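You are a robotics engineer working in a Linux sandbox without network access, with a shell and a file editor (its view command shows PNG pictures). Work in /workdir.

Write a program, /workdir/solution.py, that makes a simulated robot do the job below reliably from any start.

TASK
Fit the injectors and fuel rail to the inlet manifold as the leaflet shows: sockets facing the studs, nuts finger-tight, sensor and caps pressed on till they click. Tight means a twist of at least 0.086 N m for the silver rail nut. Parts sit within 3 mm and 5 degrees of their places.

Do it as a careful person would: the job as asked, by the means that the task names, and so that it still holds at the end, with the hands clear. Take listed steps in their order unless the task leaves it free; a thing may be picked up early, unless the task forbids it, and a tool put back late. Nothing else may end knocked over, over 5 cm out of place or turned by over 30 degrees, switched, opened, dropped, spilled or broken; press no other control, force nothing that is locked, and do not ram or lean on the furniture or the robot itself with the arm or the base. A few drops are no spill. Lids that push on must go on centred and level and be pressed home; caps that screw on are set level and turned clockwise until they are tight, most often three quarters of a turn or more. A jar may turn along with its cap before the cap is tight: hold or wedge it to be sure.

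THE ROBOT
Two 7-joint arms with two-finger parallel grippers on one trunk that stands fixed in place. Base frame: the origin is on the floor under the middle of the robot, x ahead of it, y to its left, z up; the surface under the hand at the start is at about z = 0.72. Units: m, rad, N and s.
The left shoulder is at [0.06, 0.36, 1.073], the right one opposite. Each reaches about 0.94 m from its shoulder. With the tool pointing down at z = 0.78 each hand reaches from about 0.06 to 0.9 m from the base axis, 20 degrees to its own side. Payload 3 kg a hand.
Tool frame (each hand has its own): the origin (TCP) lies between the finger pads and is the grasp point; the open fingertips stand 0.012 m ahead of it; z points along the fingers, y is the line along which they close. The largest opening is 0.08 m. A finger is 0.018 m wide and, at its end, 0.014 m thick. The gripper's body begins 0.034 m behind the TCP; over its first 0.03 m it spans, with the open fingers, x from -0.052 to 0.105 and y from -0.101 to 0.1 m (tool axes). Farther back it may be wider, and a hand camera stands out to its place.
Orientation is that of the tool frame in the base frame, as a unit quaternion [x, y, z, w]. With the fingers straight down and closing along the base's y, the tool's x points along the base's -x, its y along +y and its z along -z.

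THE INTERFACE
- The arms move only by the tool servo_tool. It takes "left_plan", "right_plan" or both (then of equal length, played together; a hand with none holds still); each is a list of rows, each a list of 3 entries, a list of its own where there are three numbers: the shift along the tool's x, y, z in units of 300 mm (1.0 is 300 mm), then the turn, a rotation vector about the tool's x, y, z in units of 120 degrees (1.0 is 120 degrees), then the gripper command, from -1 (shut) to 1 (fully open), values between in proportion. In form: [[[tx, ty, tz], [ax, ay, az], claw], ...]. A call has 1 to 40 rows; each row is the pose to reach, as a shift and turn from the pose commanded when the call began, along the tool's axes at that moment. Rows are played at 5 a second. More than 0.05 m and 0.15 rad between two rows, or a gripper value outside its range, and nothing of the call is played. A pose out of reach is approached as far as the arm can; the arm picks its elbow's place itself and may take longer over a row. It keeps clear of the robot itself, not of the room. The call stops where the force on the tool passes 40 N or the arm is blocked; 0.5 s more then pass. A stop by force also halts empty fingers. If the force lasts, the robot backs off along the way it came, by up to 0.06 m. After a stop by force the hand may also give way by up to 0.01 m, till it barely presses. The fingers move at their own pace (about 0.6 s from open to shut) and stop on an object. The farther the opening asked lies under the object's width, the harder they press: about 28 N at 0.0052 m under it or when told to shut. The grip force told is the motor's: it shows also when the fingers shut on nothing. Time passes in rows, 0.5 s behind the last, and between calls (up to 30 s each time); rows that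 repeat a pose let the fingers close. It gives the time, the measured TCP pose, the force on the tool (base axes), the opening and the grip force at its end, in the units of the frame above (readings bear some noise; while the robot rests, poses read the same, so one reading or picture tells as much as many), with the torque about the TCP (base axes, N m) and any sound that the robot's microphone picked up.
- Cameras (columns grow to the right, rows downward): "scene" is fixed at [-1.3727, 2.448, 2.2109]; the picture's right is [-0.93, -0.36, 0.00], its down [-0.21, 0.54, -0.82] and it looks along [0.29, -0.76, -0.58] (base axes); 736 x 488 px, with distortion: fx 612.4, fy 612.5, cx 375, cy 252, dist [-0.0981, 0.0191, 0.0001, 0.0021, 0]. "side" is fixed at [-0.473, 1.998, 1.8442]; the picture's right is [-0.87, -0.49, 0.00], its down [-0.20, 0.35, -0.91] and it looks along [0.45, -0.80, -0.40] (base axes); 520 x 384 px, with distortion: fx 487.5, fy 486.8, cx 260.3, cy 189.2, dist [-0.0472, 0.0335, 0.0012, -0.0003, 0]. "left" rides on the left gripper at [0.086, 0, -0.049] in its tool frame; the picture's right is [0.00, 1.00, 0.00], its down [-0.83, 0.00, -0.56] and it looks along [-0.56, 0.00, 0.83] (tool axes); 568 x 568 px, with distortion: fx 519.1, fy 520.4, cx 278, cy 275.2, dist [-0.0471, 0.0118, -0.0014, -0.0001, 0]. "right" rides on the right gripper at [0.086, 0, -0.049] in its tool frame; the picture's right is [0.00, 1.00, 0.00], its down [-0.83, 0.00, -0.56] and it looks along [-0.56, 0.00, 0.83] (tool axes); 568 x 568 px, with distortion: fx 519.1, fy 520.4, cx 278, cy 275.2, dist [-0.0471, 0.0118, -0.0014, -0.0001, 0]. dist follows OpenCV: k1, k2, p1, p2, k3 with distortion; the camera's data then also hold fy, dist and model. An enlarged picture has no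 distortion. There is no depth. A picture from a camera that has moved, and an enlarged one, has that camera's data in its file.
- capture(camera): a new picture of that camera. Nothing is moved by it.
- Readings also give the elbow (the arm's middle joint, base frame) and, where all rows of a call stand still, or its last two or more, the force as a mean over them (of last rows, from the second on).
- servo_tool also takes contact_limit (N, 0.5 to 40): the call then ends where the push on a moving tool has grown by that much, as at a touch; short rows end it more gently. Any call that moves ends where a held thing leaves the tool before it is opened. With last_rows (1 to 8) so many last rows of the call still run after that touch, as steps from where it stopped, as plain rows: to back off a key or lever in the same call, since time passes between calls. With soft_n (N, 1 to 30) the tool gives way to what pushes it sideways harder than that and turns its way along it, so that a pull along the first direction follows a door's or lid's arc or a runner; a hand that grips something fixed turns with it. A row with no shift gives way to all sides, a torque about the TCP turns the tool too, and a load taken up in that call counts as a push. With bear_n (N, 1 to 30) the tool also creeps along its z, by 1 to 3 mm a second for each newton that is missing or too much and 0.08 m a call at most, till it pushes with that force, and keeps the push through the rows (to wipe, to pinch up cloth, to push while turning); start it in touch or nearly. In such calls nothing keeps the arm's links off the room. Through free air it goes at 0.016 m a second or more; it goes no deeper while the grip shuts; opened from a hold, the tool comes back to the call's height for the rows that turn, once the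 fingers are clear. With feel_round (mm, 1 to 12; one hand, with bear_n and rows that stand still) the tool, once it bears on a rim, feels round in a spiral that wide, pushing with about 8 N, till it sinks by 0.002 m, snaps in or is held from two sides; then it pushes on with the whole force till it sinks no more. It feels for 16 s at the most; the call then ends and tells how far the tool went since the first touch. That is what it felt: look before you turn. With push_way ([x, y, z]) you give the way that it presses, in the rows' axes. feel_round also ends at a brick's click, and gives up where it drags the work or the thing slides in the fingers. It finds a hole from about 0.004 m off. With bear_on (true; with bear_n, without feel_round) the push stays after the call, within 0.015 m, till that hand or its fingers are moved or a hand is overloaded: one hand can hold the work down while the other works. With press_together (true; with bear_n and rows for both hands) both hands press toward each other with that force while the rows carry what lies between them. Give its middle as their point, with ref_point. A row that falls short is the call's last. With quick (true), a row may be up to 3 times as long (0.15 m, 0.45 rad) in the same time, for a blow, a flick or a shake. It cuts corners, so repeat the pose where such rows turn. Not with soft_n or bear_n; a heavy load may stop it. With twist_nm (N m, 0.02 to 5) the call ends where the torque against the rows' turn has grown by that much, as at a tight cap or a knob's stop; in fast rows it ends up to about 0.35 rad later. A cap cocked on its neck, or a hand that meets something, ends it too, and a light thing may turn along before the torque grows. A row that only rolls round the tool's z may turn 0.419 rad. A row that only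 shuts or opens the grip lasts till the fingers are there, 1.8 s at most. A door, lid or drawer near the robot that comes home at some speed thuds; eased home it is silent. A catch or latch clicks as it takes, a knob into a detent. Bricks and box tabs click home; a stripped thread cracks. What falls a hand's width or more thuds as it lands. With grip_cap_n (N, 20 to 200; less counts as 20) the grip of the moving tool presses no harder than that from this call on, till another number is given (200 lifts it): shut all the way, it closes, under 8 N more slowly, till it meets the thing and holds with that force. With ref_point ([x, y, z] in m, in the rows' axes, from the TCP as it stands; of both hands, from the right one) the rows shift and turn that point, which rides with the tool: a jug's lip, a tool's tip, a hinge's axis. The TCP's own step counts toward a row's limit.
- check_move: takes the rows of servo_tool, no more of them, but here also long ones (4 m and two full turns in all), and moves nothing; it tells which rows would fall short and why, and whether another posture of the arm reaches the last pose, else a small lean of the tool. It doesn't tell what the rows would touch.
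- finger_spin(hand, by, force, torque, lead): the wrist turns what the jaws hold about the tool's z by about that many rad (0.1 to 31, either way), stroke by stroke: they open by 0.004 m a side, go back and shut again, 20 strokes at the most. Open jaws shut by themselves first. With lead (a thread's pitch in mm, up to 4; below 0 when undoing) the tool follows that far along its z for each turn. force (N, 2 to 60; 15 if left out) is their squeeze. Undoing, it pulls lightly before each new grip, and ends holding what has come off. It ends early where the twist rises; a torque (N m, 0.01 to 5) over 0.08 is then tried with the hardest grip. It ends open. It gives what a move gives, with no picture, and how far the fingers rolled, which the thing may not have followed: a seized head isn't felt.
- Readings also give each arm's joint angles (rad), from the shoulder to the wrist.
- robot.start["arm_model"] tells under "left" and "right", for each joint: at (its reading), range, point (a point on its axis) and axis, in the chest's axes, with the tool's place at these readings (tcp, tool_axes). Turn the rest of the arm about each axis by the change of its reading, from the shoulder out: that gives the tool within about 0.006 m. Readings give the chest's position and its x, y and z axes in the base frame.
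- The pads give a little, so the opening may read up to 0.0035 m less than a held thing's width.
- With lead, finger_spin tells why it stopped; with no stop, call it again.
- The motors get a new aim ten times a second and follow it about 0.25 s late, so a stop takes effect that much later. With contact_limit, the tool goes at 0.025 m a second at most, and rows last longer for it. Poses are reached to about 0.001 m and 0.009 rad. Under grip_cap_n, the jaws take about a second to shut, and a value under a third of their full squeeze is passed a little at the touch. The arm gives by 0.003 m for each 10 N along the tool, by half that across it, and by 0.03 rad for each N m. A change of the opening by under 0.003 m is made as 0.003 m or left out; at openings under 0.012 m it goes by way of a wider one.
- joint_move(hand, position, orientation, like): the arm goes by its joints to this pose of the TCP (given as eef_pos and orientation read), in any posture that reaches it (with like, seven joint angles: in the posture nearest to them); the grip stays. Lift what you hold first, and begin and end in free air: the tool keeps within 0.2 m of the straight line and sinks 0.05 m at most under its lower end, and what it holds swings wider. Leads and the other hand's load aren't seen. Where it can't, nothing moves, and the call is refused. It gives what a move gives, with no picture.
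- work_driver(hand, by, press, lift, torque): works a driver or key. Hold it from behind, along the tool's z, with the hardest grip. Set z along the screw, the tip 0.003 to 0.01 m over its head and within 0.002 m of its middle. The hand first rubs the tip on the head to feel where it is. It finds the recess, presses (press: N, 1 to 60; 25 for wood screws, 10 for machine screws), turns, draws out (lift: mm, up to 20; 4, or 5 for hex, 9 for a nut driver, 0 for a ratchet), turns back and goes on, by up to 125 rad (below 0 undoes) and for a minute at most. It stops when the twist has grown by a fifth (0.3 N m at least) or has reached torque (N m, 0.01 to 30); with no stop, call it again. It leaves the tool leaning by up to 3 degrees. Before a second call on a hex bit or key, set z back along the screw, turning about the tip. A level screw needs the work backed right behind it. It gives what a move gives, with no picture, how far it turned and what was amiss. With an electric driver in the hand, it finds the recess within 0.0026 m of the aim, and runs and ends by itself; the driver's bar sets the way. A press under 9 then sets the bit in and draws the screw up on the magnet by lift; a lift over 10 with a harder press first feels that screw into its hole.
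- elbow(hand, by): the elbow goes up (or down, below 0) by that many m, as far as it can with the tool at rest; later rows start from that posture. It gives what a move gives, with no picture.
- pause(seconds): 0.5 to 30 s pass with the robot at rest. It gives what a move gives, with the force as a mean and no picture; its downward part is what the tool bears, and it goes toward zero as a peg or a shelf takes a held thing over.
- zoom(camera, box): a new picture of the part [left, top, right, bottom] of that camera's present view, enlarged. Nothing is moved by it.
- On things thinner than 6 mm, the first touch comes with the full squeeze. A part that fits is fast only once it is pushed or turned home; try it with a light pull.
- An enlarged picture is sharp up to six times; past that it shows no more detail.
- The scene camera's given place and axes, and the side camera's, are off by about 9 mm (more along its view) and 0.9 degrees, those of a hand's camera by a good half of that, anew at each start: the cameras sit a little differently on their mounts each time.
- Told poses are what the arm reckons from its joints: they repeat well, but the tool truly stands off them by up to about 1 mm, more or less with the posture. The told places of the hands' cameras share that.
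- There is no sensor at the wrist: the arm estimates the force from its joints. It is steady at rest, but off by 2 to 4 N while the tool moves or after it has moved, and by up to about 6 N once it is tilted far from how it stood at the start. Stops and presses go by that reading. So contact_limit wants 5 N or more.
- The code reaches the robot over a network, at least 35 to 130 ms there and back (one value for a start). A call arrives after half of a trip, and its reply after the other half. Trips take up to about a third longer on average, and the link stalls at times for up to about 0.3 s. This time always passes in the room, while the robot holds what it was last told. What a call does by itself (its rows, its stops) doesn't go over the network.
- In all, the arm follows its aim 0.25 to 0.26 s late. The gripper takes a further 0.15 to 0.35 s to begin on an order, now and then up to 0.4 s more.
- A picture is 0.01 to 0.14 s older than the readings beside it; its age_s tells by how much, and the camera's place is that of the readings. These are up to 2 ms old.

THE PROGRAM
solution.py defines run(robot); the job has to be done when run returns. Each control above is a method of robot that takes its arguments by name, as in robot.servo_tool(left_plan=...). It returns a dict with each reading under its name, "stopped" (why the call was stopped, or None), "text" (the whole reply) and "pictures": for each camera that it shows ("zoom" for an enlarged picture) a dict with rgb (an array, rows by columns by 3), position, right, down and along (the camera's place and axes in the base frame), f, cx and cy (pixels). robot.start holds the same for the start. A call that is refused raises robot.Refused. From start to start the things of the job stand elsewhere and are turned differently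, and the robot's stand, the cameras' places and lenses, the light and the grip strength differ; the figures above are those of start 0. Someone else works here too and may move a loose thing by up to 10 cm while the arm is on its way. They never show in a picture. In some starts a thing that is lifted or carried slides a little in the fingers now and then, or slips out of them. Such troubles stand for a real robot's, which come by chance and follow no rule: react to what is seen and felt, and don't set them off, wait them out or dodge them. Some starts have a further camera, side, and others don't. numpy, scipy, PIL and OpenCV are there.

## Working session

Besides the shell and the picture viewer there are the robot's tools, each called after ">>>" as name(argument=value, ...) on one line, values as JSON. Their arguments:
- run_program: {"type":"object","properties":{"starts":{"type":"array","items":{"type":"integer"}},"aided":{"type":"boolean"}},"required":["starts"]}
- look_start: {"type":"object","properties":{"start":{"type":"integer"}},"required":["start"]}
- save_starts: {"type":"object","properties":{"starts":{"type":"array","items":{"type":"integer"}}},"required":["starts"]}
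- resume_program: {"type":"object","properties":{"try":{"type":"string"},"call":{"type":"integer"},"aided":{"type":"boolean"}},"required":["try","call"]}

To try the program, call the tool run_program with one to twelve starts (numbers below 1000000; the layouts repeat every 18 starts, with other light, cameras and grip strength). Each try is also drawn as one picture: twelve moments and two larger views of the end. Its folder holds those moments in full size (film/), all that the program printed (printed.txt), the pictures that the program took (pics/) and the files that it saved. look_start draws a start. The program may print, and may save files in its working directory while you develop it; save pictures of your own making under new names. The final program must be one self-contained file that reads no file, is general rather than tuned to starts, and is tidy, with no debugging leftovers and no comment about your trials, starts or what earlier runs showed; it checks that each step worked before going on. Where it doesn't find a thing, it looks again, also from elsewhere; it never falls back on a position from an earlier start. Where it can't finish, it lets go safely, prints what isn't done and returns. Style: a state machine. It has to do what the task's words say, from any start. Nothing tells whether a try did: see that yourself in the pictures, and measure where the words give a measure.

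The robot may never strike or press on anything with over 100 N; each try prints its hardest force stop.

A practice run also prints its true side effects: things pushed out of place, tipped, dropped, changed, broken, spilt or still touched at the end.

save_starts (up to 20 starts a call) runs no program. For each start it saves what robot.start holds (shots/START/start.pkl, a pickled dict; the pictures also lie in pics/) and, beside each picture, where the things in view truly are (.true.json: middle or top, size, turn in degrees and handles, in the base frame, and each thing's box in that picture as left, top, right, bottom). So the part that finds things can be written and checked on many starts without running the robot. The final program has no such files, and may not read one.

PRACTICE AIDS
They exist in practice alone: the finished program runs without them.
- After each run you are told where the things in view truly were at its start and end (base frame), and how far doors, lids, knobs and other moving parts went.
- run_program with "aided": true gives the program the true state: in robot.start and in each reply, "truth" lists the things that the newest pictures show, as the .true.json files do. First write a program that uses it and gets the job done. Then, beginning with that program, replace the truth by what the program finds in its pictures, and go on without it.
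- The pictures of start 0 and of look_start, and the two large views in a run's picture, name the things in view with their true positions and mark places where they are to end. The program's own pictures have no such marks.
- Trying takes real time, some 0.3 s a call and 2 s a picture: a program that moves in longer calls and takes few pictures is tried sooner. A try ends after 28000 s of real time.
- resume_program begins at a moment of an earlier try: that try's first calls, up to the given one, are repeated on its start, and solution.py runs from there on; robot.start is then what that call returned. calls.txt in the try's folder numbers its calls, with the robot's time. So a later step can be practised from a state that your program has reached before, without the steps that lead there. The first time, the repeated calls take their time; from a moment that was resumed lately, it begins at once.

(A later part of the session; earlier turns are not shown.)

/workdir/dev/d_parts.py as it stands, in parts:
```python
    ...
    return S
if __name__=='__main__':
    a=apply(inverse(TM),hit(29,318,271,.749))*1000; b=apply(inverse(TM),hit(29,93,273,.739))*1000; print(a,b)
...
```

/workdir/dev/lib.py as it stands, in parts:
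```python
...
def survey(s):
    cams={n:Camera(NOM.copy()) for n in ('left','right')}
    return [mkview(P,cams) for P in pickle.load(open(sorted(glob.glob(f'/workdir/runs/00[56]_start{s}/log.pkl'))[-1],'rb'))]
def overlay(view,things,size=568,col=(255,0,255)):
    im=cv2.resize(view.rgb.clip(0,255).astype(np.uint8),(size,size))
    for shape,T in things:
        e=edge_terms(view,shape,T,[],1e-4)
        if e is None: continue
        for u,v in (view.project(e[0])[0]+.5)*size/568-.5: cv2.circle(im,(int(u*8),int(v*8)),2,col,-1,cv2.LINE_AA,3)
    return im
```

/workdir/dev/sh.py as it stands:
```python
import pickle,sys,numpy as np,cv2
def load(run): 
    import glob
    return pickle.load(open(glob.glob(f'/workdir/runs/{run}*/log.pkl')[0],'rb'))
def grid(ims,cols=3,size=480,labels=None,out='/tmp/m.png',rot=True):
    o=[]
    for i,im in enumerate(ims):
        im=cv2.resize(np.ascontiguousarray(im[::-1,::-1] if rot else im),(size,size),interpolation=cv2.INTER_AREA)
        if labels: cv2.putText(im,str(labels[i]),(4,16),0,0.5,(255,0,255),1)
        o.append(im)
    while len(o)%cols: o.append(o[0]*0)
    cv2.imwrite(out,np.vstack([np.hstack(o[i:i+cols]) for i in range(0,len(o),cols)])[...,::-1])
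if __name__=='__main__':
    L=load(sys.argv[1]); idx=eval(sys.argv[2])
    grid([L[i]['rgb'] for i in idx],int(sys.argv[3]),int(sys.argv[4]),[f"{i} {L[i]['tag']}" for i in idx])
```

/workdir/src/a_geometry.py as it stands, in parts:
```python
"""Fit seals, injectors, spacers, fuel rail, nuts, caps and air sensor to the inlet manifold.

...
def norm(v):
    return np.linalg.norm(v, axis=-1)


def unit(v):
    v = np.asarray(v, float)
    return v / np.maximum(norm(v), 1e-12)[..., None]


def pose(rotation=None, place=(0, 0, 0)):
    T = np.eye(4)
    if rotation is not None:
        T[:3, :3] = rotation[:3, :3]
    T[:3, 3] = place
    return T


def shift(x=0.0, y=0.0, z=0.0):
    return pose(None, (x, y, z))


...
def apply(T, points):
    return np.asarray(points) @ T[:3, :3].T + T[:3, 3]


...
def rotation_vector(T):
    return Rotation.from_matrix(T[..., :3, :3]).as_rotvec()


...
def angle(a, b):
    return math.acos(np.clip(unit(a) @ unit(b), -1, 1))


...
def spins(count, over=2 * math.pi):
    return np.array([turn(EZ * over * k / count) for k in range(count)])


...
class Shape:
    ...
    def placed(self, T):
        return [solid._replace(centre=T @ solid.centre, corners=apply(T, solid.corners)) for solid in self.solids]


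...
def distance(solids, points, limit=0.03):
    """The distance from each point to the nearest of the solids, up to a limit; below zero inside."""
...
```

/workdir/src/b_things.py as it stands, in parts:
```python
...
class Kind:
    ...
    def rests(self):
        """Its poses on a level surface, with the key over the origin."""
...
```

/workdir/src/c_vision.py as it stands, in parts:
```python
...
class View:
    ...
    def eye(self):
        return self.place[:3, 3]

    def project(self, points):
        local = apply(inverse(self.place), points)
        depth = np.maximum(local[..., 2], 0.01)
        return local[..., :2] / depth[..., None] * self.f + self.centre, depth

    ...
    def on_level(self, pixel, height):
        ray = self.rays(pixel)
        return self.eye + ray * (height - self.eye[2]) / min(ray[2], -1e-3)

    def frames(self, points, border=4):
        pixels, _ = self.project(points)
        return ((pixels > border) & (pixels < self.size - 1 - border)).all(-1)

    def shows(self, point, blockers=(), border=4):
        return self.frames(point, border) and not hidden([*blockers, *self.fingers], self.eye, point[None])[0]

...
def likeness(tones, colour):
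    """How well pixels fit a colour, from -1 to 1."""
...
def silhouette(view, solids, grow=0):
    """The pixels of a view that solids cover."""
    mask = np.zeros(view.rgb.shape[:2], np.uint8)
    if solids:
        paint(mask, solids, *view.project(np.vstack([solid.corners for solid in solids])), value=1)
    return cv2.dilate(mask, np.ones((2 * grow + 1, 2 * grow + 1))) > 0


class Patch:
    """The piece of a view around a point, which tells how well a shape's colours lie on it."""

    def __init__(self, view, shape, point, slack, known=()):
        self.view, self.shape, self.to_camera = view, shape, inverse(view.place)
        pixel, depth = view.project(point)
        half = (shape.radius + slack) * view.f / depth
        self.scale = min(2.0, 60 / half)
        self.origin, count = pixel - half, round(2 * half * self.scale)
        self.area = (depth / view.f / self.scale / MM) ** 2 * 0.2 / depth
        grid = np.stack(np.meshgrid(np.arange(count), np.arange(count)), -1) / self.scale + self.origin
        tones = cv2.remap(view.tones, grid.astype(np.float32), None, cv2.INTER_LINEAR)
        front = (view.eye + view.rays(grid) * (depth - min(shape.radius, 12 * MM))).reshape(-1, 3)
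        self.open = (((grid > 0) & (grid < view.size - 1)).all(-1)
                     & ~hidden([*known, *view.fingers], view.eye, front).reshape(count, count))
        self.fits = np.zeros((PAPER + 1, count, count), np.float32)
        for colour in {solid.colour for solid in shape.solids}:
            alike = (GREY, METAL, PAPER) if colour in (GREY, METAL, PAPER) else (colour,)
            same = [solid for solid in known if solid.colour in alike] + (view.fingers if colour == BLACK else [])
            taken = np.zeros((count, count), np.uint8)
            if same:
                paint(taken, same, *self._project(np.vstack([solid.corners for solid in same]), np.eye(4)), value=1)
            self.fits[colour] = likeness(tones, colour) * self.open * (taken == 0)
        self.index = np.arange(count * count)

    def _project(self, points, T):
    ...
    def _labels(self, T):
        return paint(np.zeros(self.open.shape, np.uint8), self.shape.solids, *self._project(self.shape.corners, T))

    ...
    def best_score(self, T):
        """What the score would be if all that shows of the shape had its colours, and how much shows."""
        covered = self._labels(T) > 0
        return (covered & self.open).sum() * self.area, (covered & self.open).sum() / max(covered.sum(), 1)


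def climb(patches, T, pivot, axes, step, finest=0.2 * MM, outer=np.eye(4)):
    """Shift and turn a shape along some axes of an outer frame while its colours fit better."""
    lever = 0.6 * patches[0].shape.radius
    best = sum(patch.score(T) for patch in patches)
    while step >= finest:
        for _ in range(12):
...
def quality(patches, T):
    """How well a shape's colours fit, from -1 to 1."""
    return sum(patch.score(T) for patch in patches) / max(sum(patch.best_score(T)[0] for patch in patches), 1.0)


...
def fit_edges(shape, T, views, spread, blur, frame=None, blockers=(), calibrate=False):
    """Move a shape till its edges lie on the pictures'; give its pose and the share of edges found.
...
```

View /tmp/m.png

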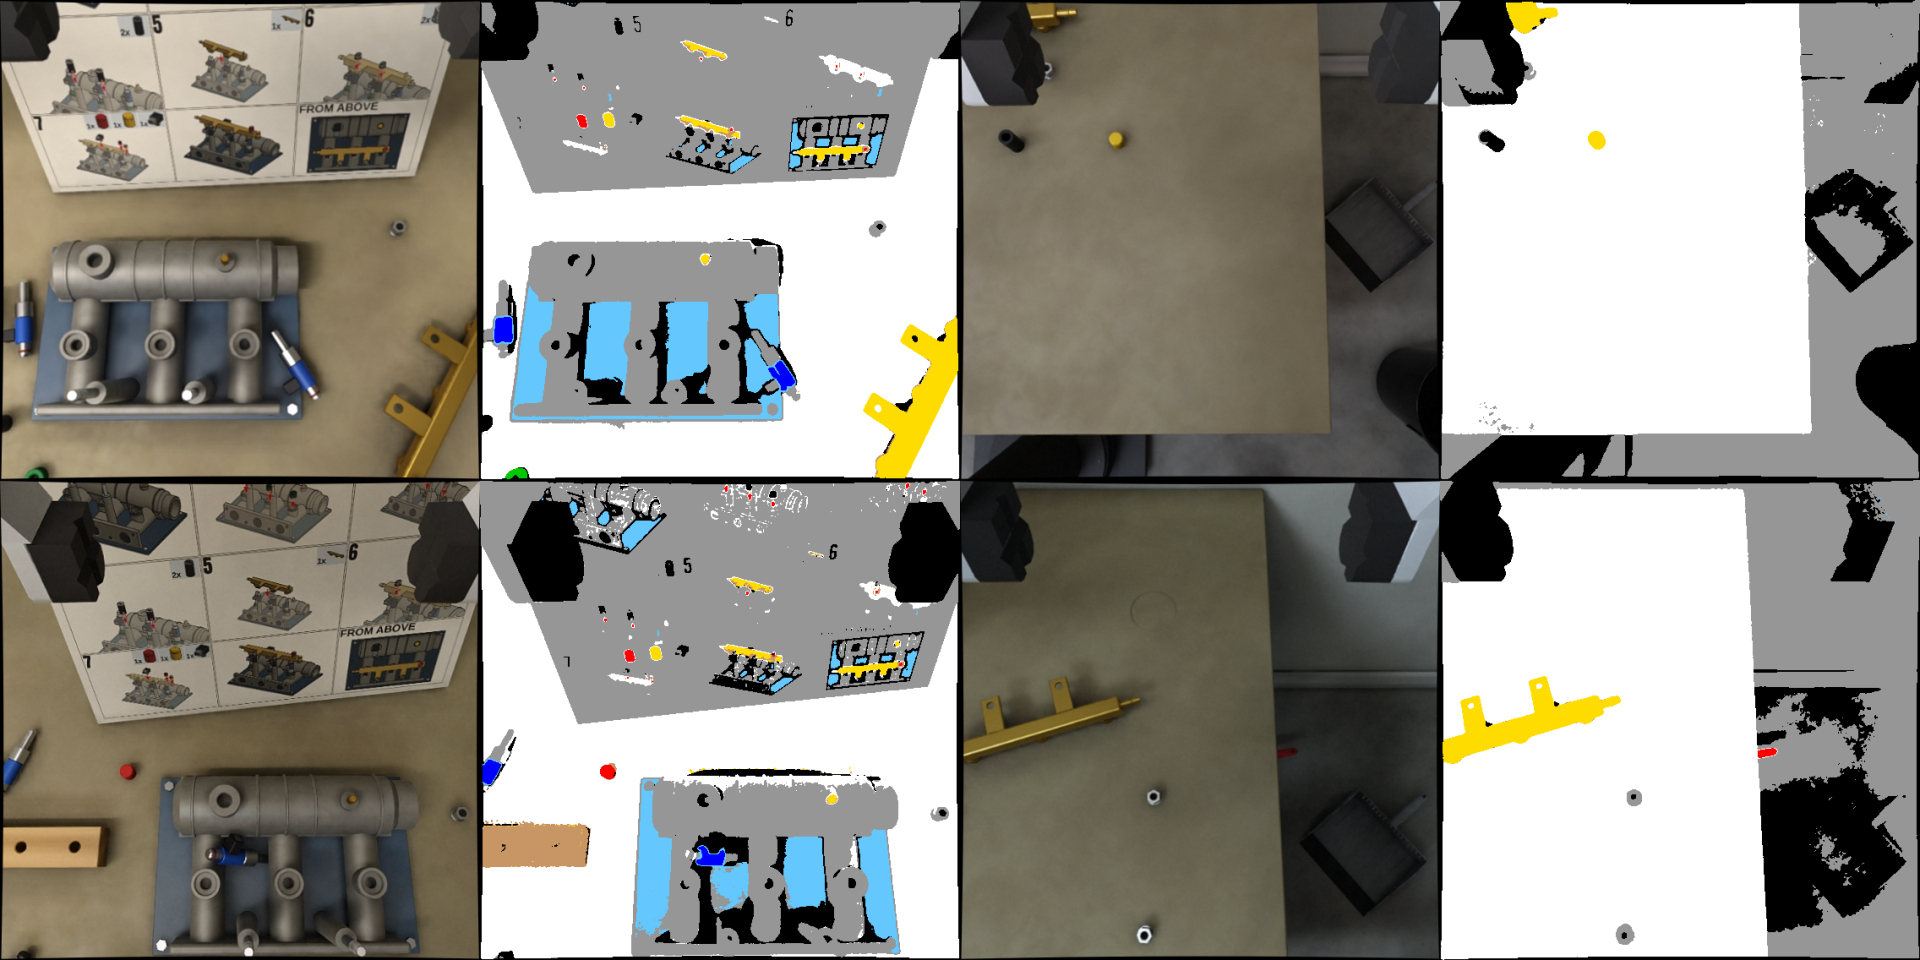

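```bash
cd /workdir; python3 - <<'EOF'
s=open('src/c_vision.py').read()
s=s.replace("def __init__(self, view, shape, point, slack, known=()):","def __init__(self, view, shape, point, slack, known=(), mask=None):")
s=s.replace("""        self.fits = np.zeros((PAPER""","""        if mask is not None:
            self.open &= cv2.remap(mask.astype(np.uint8), grid.astype(np.float32), None, cv2.INTER_NEAREST) > 0
        self.fits = np.zeros((PAPER""")
s=s.replace("""        self.index = np.arange(count * count)
""","""        self.index = np.arange(count * count)
""")
s=s.replace("""        return (covered & self.open).sum() * self.area, (covered & self.open).sum() / max(covered.sum(), 1)
""","""        return (covered & self.open).sum() * self.area, (covered & self.open).sum() / max(covered.sum(), 1)

    def spill(self, T, colour):
        \"\"\"The share of a band round the shape that has the colour too.\"\"\"
        away = cv2.distanceTransform((self._labels(T) == 0).astype(np.uint8), cv2.DIST_L2, 3) * self.grain
        band = (away > 2 * MM) & (away < 5 * MM) & self.open
        return (self.fits[colour][band] > 0).sum() / max(band.sum(), 1)
""")
s=s.replace("""        self.area = (depth / view.f / self.scale / MM) ** 2 * 0.2 / depth
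""","""        self.grain = depth / view.f / self.scale
        self.area = (self.grain / MM) ** 2 * 0.2 / depth
""")
open('src/c_vision.py','w').write(s)
EOF
cat > src/d_bench.py <<'EOF'
# ---------------------------------------------------------------------------------------------
# What is where on the bench
# ---------------------------------------------------------------------------------------------

BENCH_HEIGHT = 0.72
LEVEL, FREE = (0, 1, 5), range(6)


@dataclass(eq=False)
class Part:
    kind: Kind
    pose: np.ndarray
    views: list = field(default_factory=list)
    trust: float = 1.0
    fitted: bool = False

    @property
    def point(self):
        return apply(self.pose, self.kind.key)

    @property
    def solids(self):
        return self.kind.shape.placed(self.pose)


def blobs(mask):
    """The middles and areas of the connected pieces of a mask."""
    mask = cv2.morphologyEx(mask.astype(np.uint8), cv2.MORPH_OPEN, np.ones((3, 3)))
    _, _, stats, middles = cv2.connectedComponentsWithStats(mask)
    return list(zip(middles[1:], stats[1:, cv2.CC_STAT_AREA]))


def pixels_of(mask, step=4):
    return np.argwhere(mask[::step, ::step])[:, ::-1] * float(step)


class Bench:
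    """The bench top with the manifold, its holders, the leaflet and the parts."""

    def __init__(self):
        self.height = BENCH_HEIGHT
        self.outline = self.manifold = self.leaflet = None
        self.parts = []

    @property
    def fixture(self):
        if self.manifold is None:
            return []
        return [solid for shape in (MANIFOLD, RACK, BLOCK) for solid in shape.placed(self.manifold)]

    @property
    def card(self):
        return [] if self.leaflet is None else LEAFLET.placed(self.leaflet)

    def solids(self, without=None):
        return self.fixture + self.card + [solid for part in self.parts if part is not without for solid in part.solids]

    def loose(self, kind):
        return [part for part in self.parts if part.kind is kind and not part.fitted]

    def missing(self, kind):
        return kind.count - sum(part.kind is kind for part in self.parts)

    def ground(self, view, pixels):
        rays = view.rays(pixels)
        return view.eye + rays * ((self.height - view.eye[2]) / np.minimum(rays[..., 2:], -1e-3))

    def top_mask(self, view):
        """The pixels whose rays end on the bench top."""
        points = self.ground(view, np.stack(np.meshgrid(*(np.arange(0, n, 8.0) + 4 for n in view.size)), -1))
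        sides = np.roll(self.outline, -1, 0) - self.outline
        to = points[..., None, :2] - self.outline
        inside = (sides[:, 0] * to[..., 1] - sides[:, 1] * to[..., 0] >= 0).all(-1)
        return cv2.resize(inside.astype(np.uint8), tuple(view.size), interpolation=cv2.INTER_NEAREST) > 0

    def find_outline(self, views):
        points = []
        for view in views:
            plain = (np.abs(view.tones[..., :2]) < 0.05).all(-1).astype(np.uint8)
            plain = cv2.morphologyEx(cv2.medianBlur(plain, 5), cv2.MORPH_OPEN, np.ones((31, 31)))
            points.append(self.ground(view, pixels_of(plain))[:, :2])
        points = np.vstack(points)
        self.outline = cv2.convexHull(points[norm(points) < 1.6].astype(np.float32))[:, 0].astype(float)

    def find_large(self, shape, colour, views, starts):
        """Place a large thing that stands on the bench where most of its colour is seen."""
        masks = [self.top_mask(view) & ~silhouette(view, self.fixture + view.fingers, 8) for view in views]
        seen = [self.ground(view, pixels_of(cv2.medianBlur(((likeness(view.tones, colour) > 0) & mask).astype(np.uint8), 15)))
                for view, mask in zip(views, masks)]
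        if sum(map(len, seen)) < 300:
            return None
        middle = np.median(np.vstack(seen), 0)
        best = np.argsort([-(norm(points - middle) < shape.radius).sum() for points in seen])[:3]
        patches = [Patch(views[k], shape, middle, 0.08, mask=masks[k]) for k in best]
        poses = [pose(None, middle) @ spin @ shift(-x) for spin in spins(18) for x in starts]
        poses.sort(key=lambda T: -sum(patch.score(T) for patch in patches))
        _, T = max((climb(patches, T, shape.middle, LEVEL, 32 * MM, 1 * MM) for T in poses[:6]), key=lambda found: found[0])
        return T if quality(patches, T) > 0.4 else None

    def patches(self, kind, point, views, part=None, slack=8 * MM):
        known = self.solids(part)
        ahead = [(view, point + unit(view.eye - point) * 12 * MM) for view in views]
        near = sorted((view for view, front in ahead if view.shows(front, known)), key=lambda view: norm(view.eye - point))
        slack += norm(kind.key - kind.shape.middle)
        return [Patch(view, kind.shape, point, slack, known) for view in near[:3]]

    def leans(self, kind, T):
        """Whether a part may rest on the manifold or a holder and not just on the bench."""
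        return distance(self.fixture, apply(T, kind.shape.skin)).min() < 1.5 * MM

    def explain(self, kind, view, pixel, views):
        """The best pose of a kind of part for a blob: its score, and the part."""
        found = []
        for point in self.seeds(kind, view, pixel, views):
            patches = self.patches(kind, point, views)
            if not patches:
                continue
            raised = point[2] > self.height + 20 * MM or distance(self.fixture, point[None])[0] < 12 * MM
            for rest in kind.rests:
                height = apply(rest, kind.key)[2]
                x, y, z = point - height * EZ if raised else view.on_level(pixel, self.height + height) - height * EZ
                upright = kind.symmetry > 1 and abs(rest[2, 2]) > 0.99
                poses = [shift(x, y, z) @ spin @ rest for spin in spins(1 if upright else 18)]
                poses.sort(key=lambda T: -sum(patch.score(T) for patch in patches))
                for T in poses[:2]:
                    score, T = climb(patches, T, kind.key, LEVEL, kind.shape.radius / 5, 0.4 * MM)
                    if raised or self.leans(kind, T):
                        score, T = climb(patches, T, kind.key, FREE, kind.shape.radius / 5, 0.4 * MM)
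                    found.append((score * (1.03 if upright else 1), T, patches))
        if not found:
            return 0.0, None
        score, T, patches = max(found, key=lambda entry: entry[0] / len(entry[2]) ** 0.5)
        return score, Part(kind, T, [patch.view for patch in patches], self.trust(kind, T, patches))

    @staticmethod
    def trust(kind, T, patches):
        shown = max(patch.best_score(T)[1] for patch in patches)
        return (quality(patches, T) - np.mean([patch.spill(T, kind.colour) for patch in patches])) * min(1.0, shown / 0.6)

    def seeds(self, kind, view, pixel, views):
        """Where along a blob's ray a part may be: on the bench, or on the fixture if other views agree."""
        low = view.on_level(pixel, self.height + apply(kind.rests[0], kind.key)[2])
        points = low + unit(view.eye - low) * np.arange(4, 170, 2)[:, None] * MM
        room = distance(self.fixture, points)
        if room.min() < 0:
            points, room = points[np.flatnonzero(room < 0)[-1]:], room[np.flatnonzero(room < 0)[-1]:]
        if not ((room > 3 * MM) & (room < 18 * MM)).any():
            return [low]
        points = points[(room > 3 * MM) & (room < 18 * MM)]
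        votes = -points[:, 2]
        for other in views:
            pixels = other.project(points)[0][:, None] + list(itertools.product((-4, 0, 4), repeat=2))
            tones = cv2.remap(other.tones, pixels.astype(np.float32), None, cv2.INTER_LINEAR)
            votes = votes + (likeness(tones, kind.colour).mean(1) + 1) * other.frames(points)
        return [low, points[votes.argmax()]]

    def scan(self, views):
        """Add the parts that the views show and that aren't known yet."""
        tops = [self.top_mask(view) & ~silhouette(view, self.card + view.fingers, 5) for view in views]
        for colour in (BLUE, YELLOW, GREEN, RED, BLACK, METAL):
            kinds = [kind for kind in KINDS if kind.colour == colour and (self.missing(kind) or self.loose(kind))]
            wanted = any(self.missing(kind) for kind in kinds)
            found = []
            for view, top in zip(views, tops) if kinds else ():
                skip = [solid for solid in self.fixture
                        if not wanted or colour in (BLACK, METAL) or solid.colour == colour]
                skip += [solid for part in self.parts for solid in part.solids]
                for pixel, area in blobs((likeness(view.tones, colour) > 0) & top & ~silhouette(view, skip, 3)):
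                    found.append((area * (view.project(self.ground(view, pixel))[1] / view.f / MM) ** 2, pixel, view))
            for area, pixel, view in sorted(found, key=lambda blob: -blob[0]):
                column, row = pixel.round().astype(int)
                if silhouette(view, [solid for part in self.parts for solid in part.solids], 4)[row, column]:
                    continue
                options = [self.explain(kind, view, pixel, views) for kind in kinds
                           if 0.1 < area / (math.pi * kind.shape.radius * min(kind.shape.radius, 12 * MM) / MM ** 2) < 2]
                options = [(score, part) for score, part in options if part and part.trust > 0.3]
                if options:
                    self.add(max(options, key=lambda option: option[0] * option[1].trust)[1], views)

    def add(self, part, views):
        """Enter a part; if there are too many of its kind, drop the one that is least sure."""
        self.parts.append(part)
        if self.missing(part.kind) < 0:
            def sureness(other):
                unseen = not any(view in other.views for view in views)
                return other.trust - (0.4 if unseen and norm(other.point - part.point) < 0.12 else 0)
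            self.parts.remove(min(self.loose(part.kind), key=sureness))


EOF
cat > dev/t_scan.py <<'EOF'
from lib import *
names={'fuel injector':INJECTOR,'injector seal':SEAL,'rail spacer':SPACER,'fuel rail':RAIL,'silver rail nut':NUT,'air sensor':SENSOR,'yellow vacuum cap':YELLOW_CAP}
def bench_of(s,verbose=True):
    V=survey(s); B=Bench(); t0=time.time()
    B.find_outline(V)
    B.manifold=B.find_large(MANIFOLD,PLATE,V,[0.02]); t1=time.time()
    for arm in ('right','left'):
        T,f=fit_edges(MANIFOLD,B.manifold,[v for v in V if v.arm==arm],(10,10,3,.01,.01,3),4*MM,calibrate=True)
        if verbose: print('  ',arm,T[:3,3]*1000,rotation_vector(T)[2]/DEG,round(f,2),end='')
    B.manifold=T; B.height=T[2,3]; t2=time.time()
    B.leaflet=B.find_large(LEAFLET,PAPER,V,[0.05,0.12,0.2]); t3=time.time()
    B.scan(V); t4=time.time()
    if verbose: print('\n',s,'leaf',None if B.leaflet is None else (B.leaflet[:2,3],round(rotation_vector(B.leaflet)[2]/DEG)),'t',np.diff([t0,t1,t2,t3,t4]),'missing',{k.name:B.missing(k) for k in KINDS if B.missing(k)})
    return B,V
if __name__=='__main__':
  for s in eval(sys.argv[1]):
    B,V=bench_of(s)
    truth={tuple(t['centre']):t for v in V for t in v.truth}; out=[]
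    for p in B.parts:
        c=apply(p.pose,p.kind.shape.middle); t=min(truth.values(),key=lambda t:norm(c-t['centre'])); e=norm(c-t['centre'])*1000
        ok=names.get(t['name'],RED_CAP) is p.kind; tilt=angle(p.pose[:3,2],EZ)/DEG
        if not ok or e>4 or abs(tilt-t['tilt'])>5 or p.trust<0.5: print('   ?',p.kind.name,c.round(3),'err %.1f trust %.2f tilt %.0f'%(e,p.trust,tilt),len(p.views),t['name'],t['centre'],t['tilt'])
    for v in V: v.fingers
    pickle.dump(([(KINDS.index(p.kind),p.pose) for p in B.parts],B.manifold,B.leaflet,B.outline),open(f'/tmp/bench{s}.pk','wb'))
  grid([overlay(V[i],[(MANIFOLD,B.manifold),(LEAFLET,B.leaflet),(RACK,B.manifold)]+[(p.kind.shape,p.pose) for p in B.parts]) for i in (1,2,4,7)],2,568)
EOF
cd dev; time python3 t_scan.py "[0,7,11]"
```

```text
   right [629.17 127.95 718.43] -0.04948013217588249 0.64   left [625.8  132.22 720.03] 0.1032189672682321 0.61
 0 leaf (array([0.84, 0.25]), 4) t [ 0.69  1.13  0.24 10.06] missing {}
   ? injector [0.66 0.28 0.73] err 4.1 trust 0.55 tilt 90 3 fuel injector [0.663, 0.281, 0.728] 90
   ? injector [0.54 0.22 0.73] err 2.3 trust 0.43 tilt 90 3 fuel injector [0.542, 0.215, 0.728] 90
   ? injector [0.47 0.23 0.73] err 1.8 trust 0.40 tilt 90 2 fuel injector [0.474, 0.226, 0.728] 90
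   ? seal [0.52 0.   0.73] err 2.0 trust 0.47 tilt 0 3 injector seal [0.521, 0.003, 0.726] 0
   ? air sensor [ 0.73 -0.05  0.73] err 79.6 trust 0.77 tilt 90 2 silver rail nut [0.809, -0.075, 0.725] 0
   ? spacer [ 0.48 -0.23  0.73] err 4.2 trust 0.52 tilt 0 2 rail spacer [0.481, -0.231, 0.735] 0
   ? rail nut [ 0.6  -0.24  0.73] err 3.7 trust 0.74 tilt 180 3 silver rail nut [0.601, -0.237, 0.725] 0
   ? rail nut [0.77 0.51 0.73] err 16.2 trust 0.85 tilt 180 1 air sensor [0.768, 0.495, 0.731] 90
   right [626.19  29.11 722.68] -0.015615053731060041 0.63   left [623.61  34.84 719.41] 0.09707673349809035 0.65
 7 leaf (array([ 0.82, -0.04]), 3) t [ 0.69  1.04  0.25 13.39] missing {'injector': 1}
   ? injector [0.66 0.18 0.72] err 10.4 trust 0.43 tilt 91 3 fuel injector [0.658, 0.191, 0.728] 90
   ? injector [ 0.6  -0.09  0.74] err 4.6 trust 0.51 tilt 86 2 fuel injector [0.608, -0.092, 0.734] 90
   ? fuel rail [ 0.6  -0.24  0.74] err 1.7 trust 0.45 tilt 0 3 fuel rail [0.6, -0.238, 0.74] 0
   ? seal [0.64 0.53 0.72] err 6.8 trust 0.70 tilt 0 2 injector seal [0.64, 0.522, 0.726] 0
   ? seal [0.5  0.16 0.72] err 6.0 trust 0.53 tilt 0 3 injector seal [0.506, 0.152, 0.726] 0
   ? seal [0.45 0.12 0.72] err 3.4 trust 0.41 tilt 0 2 injector seal [0.452, 0.113, 0.726] 0
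   ? red cap [0.51 0.39 0.73] err 7.3 trust 0.62 tilt 0 3 red valve cap [0.511, 0.384, 0.728] 0
   ? air sensor [0.78 0.23 0.73] err 133.0 trust 0.71 tilt 180 3 fuel injector [0.658, 0.191, 0.728] 90
   ? spacer [0.55 0.2  0.73] err 3.4 trust 0.34 tilt 0 3 rail spacer [0.555, 0.193, 0.735] 0
   ? spacer [0.73 0.37 0.73] err 9.2 trust 0.38 tilt 90 3 air sensor [0.743, 0.377, 0.731] 90
   ? rail nut [ 0.76 -0.22  0.72] err 1.8 trust 0.76 tilt 180 2 silver rail nut [0.758, -0.221, 0.725] 0
   ? rail nut [ 0.65 -0.41  0.72] err 3.1 trust 0.76 tilt 180 2 silver rail nut [0.652, -0.411, 0.725] 0
   right [584.83 130.46 721.61] 0.06083069116016737 0.58   left [576.51 128.11 719.26] 0.22778603942752756 0.67
 11 leaf (array([0.78, 0.13]), 7) t [ 0.6   1.    0.22 17.52] missing {}
   ? injector [0.71 0.43 0.73] err 3.4 trust 0.47 tilt 90 3 fuel injector [0.71, 0.437, 0.728] 90
   ? injector [0.46 0.32 0.73] err 4.1 trust 0.36 tilt 90 2 fuel injector [0.462, 0.318, 0.728] 90
   ? injector [0.61 0.19 0.77] err 28.3 trust 0.30 tilt 126 3 fuel injector [0.607, 0.172, 0.756] 53
   ? fuel rail [ 0.49 -0.31  0.74] err 8.3 trust 0.76 tilt 0 1 fuel rail [0.485, -0.306, 0.74] 0
   ? yellow cap [ 0.69 -0.17  0.73] err 7.8 trust 0.88 tilt 0 3 yellow vacuum cap [0.683, -0.173, 0.728] 0
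   ? spacer [ 0.65 -0.2   0.73] err 8.1 trust 0.61 tilt 0 3 rail spacer [0.638, -0.201, 0.735] 0
   ? air sensor [0.69 0.73 0.73] err 235.2 trust 0.70 tilt 90 2 injector seal [0.526, 0.562, 0.726] 0
   ? spacer [0.6  0.33 0.79] err 111.7 trust 0.70 tilt 83 3 red valve cap [0.694, 0.302, 0.728] 0
   ? rail nut [0.48 0.38 0.73] err 14.5 trust 0.57 tilt 78 2 air sensor [0.495, 0.39, 0.731] 90
   ? rail nut [0.24 0.41 0.72] err 238.1 trust 0.35 tilt 0 2 fuel injector [0.462, 0.318, 0.728] 90
real	0m47.893s
user	0m50.823s
sys	0m0.432s
```

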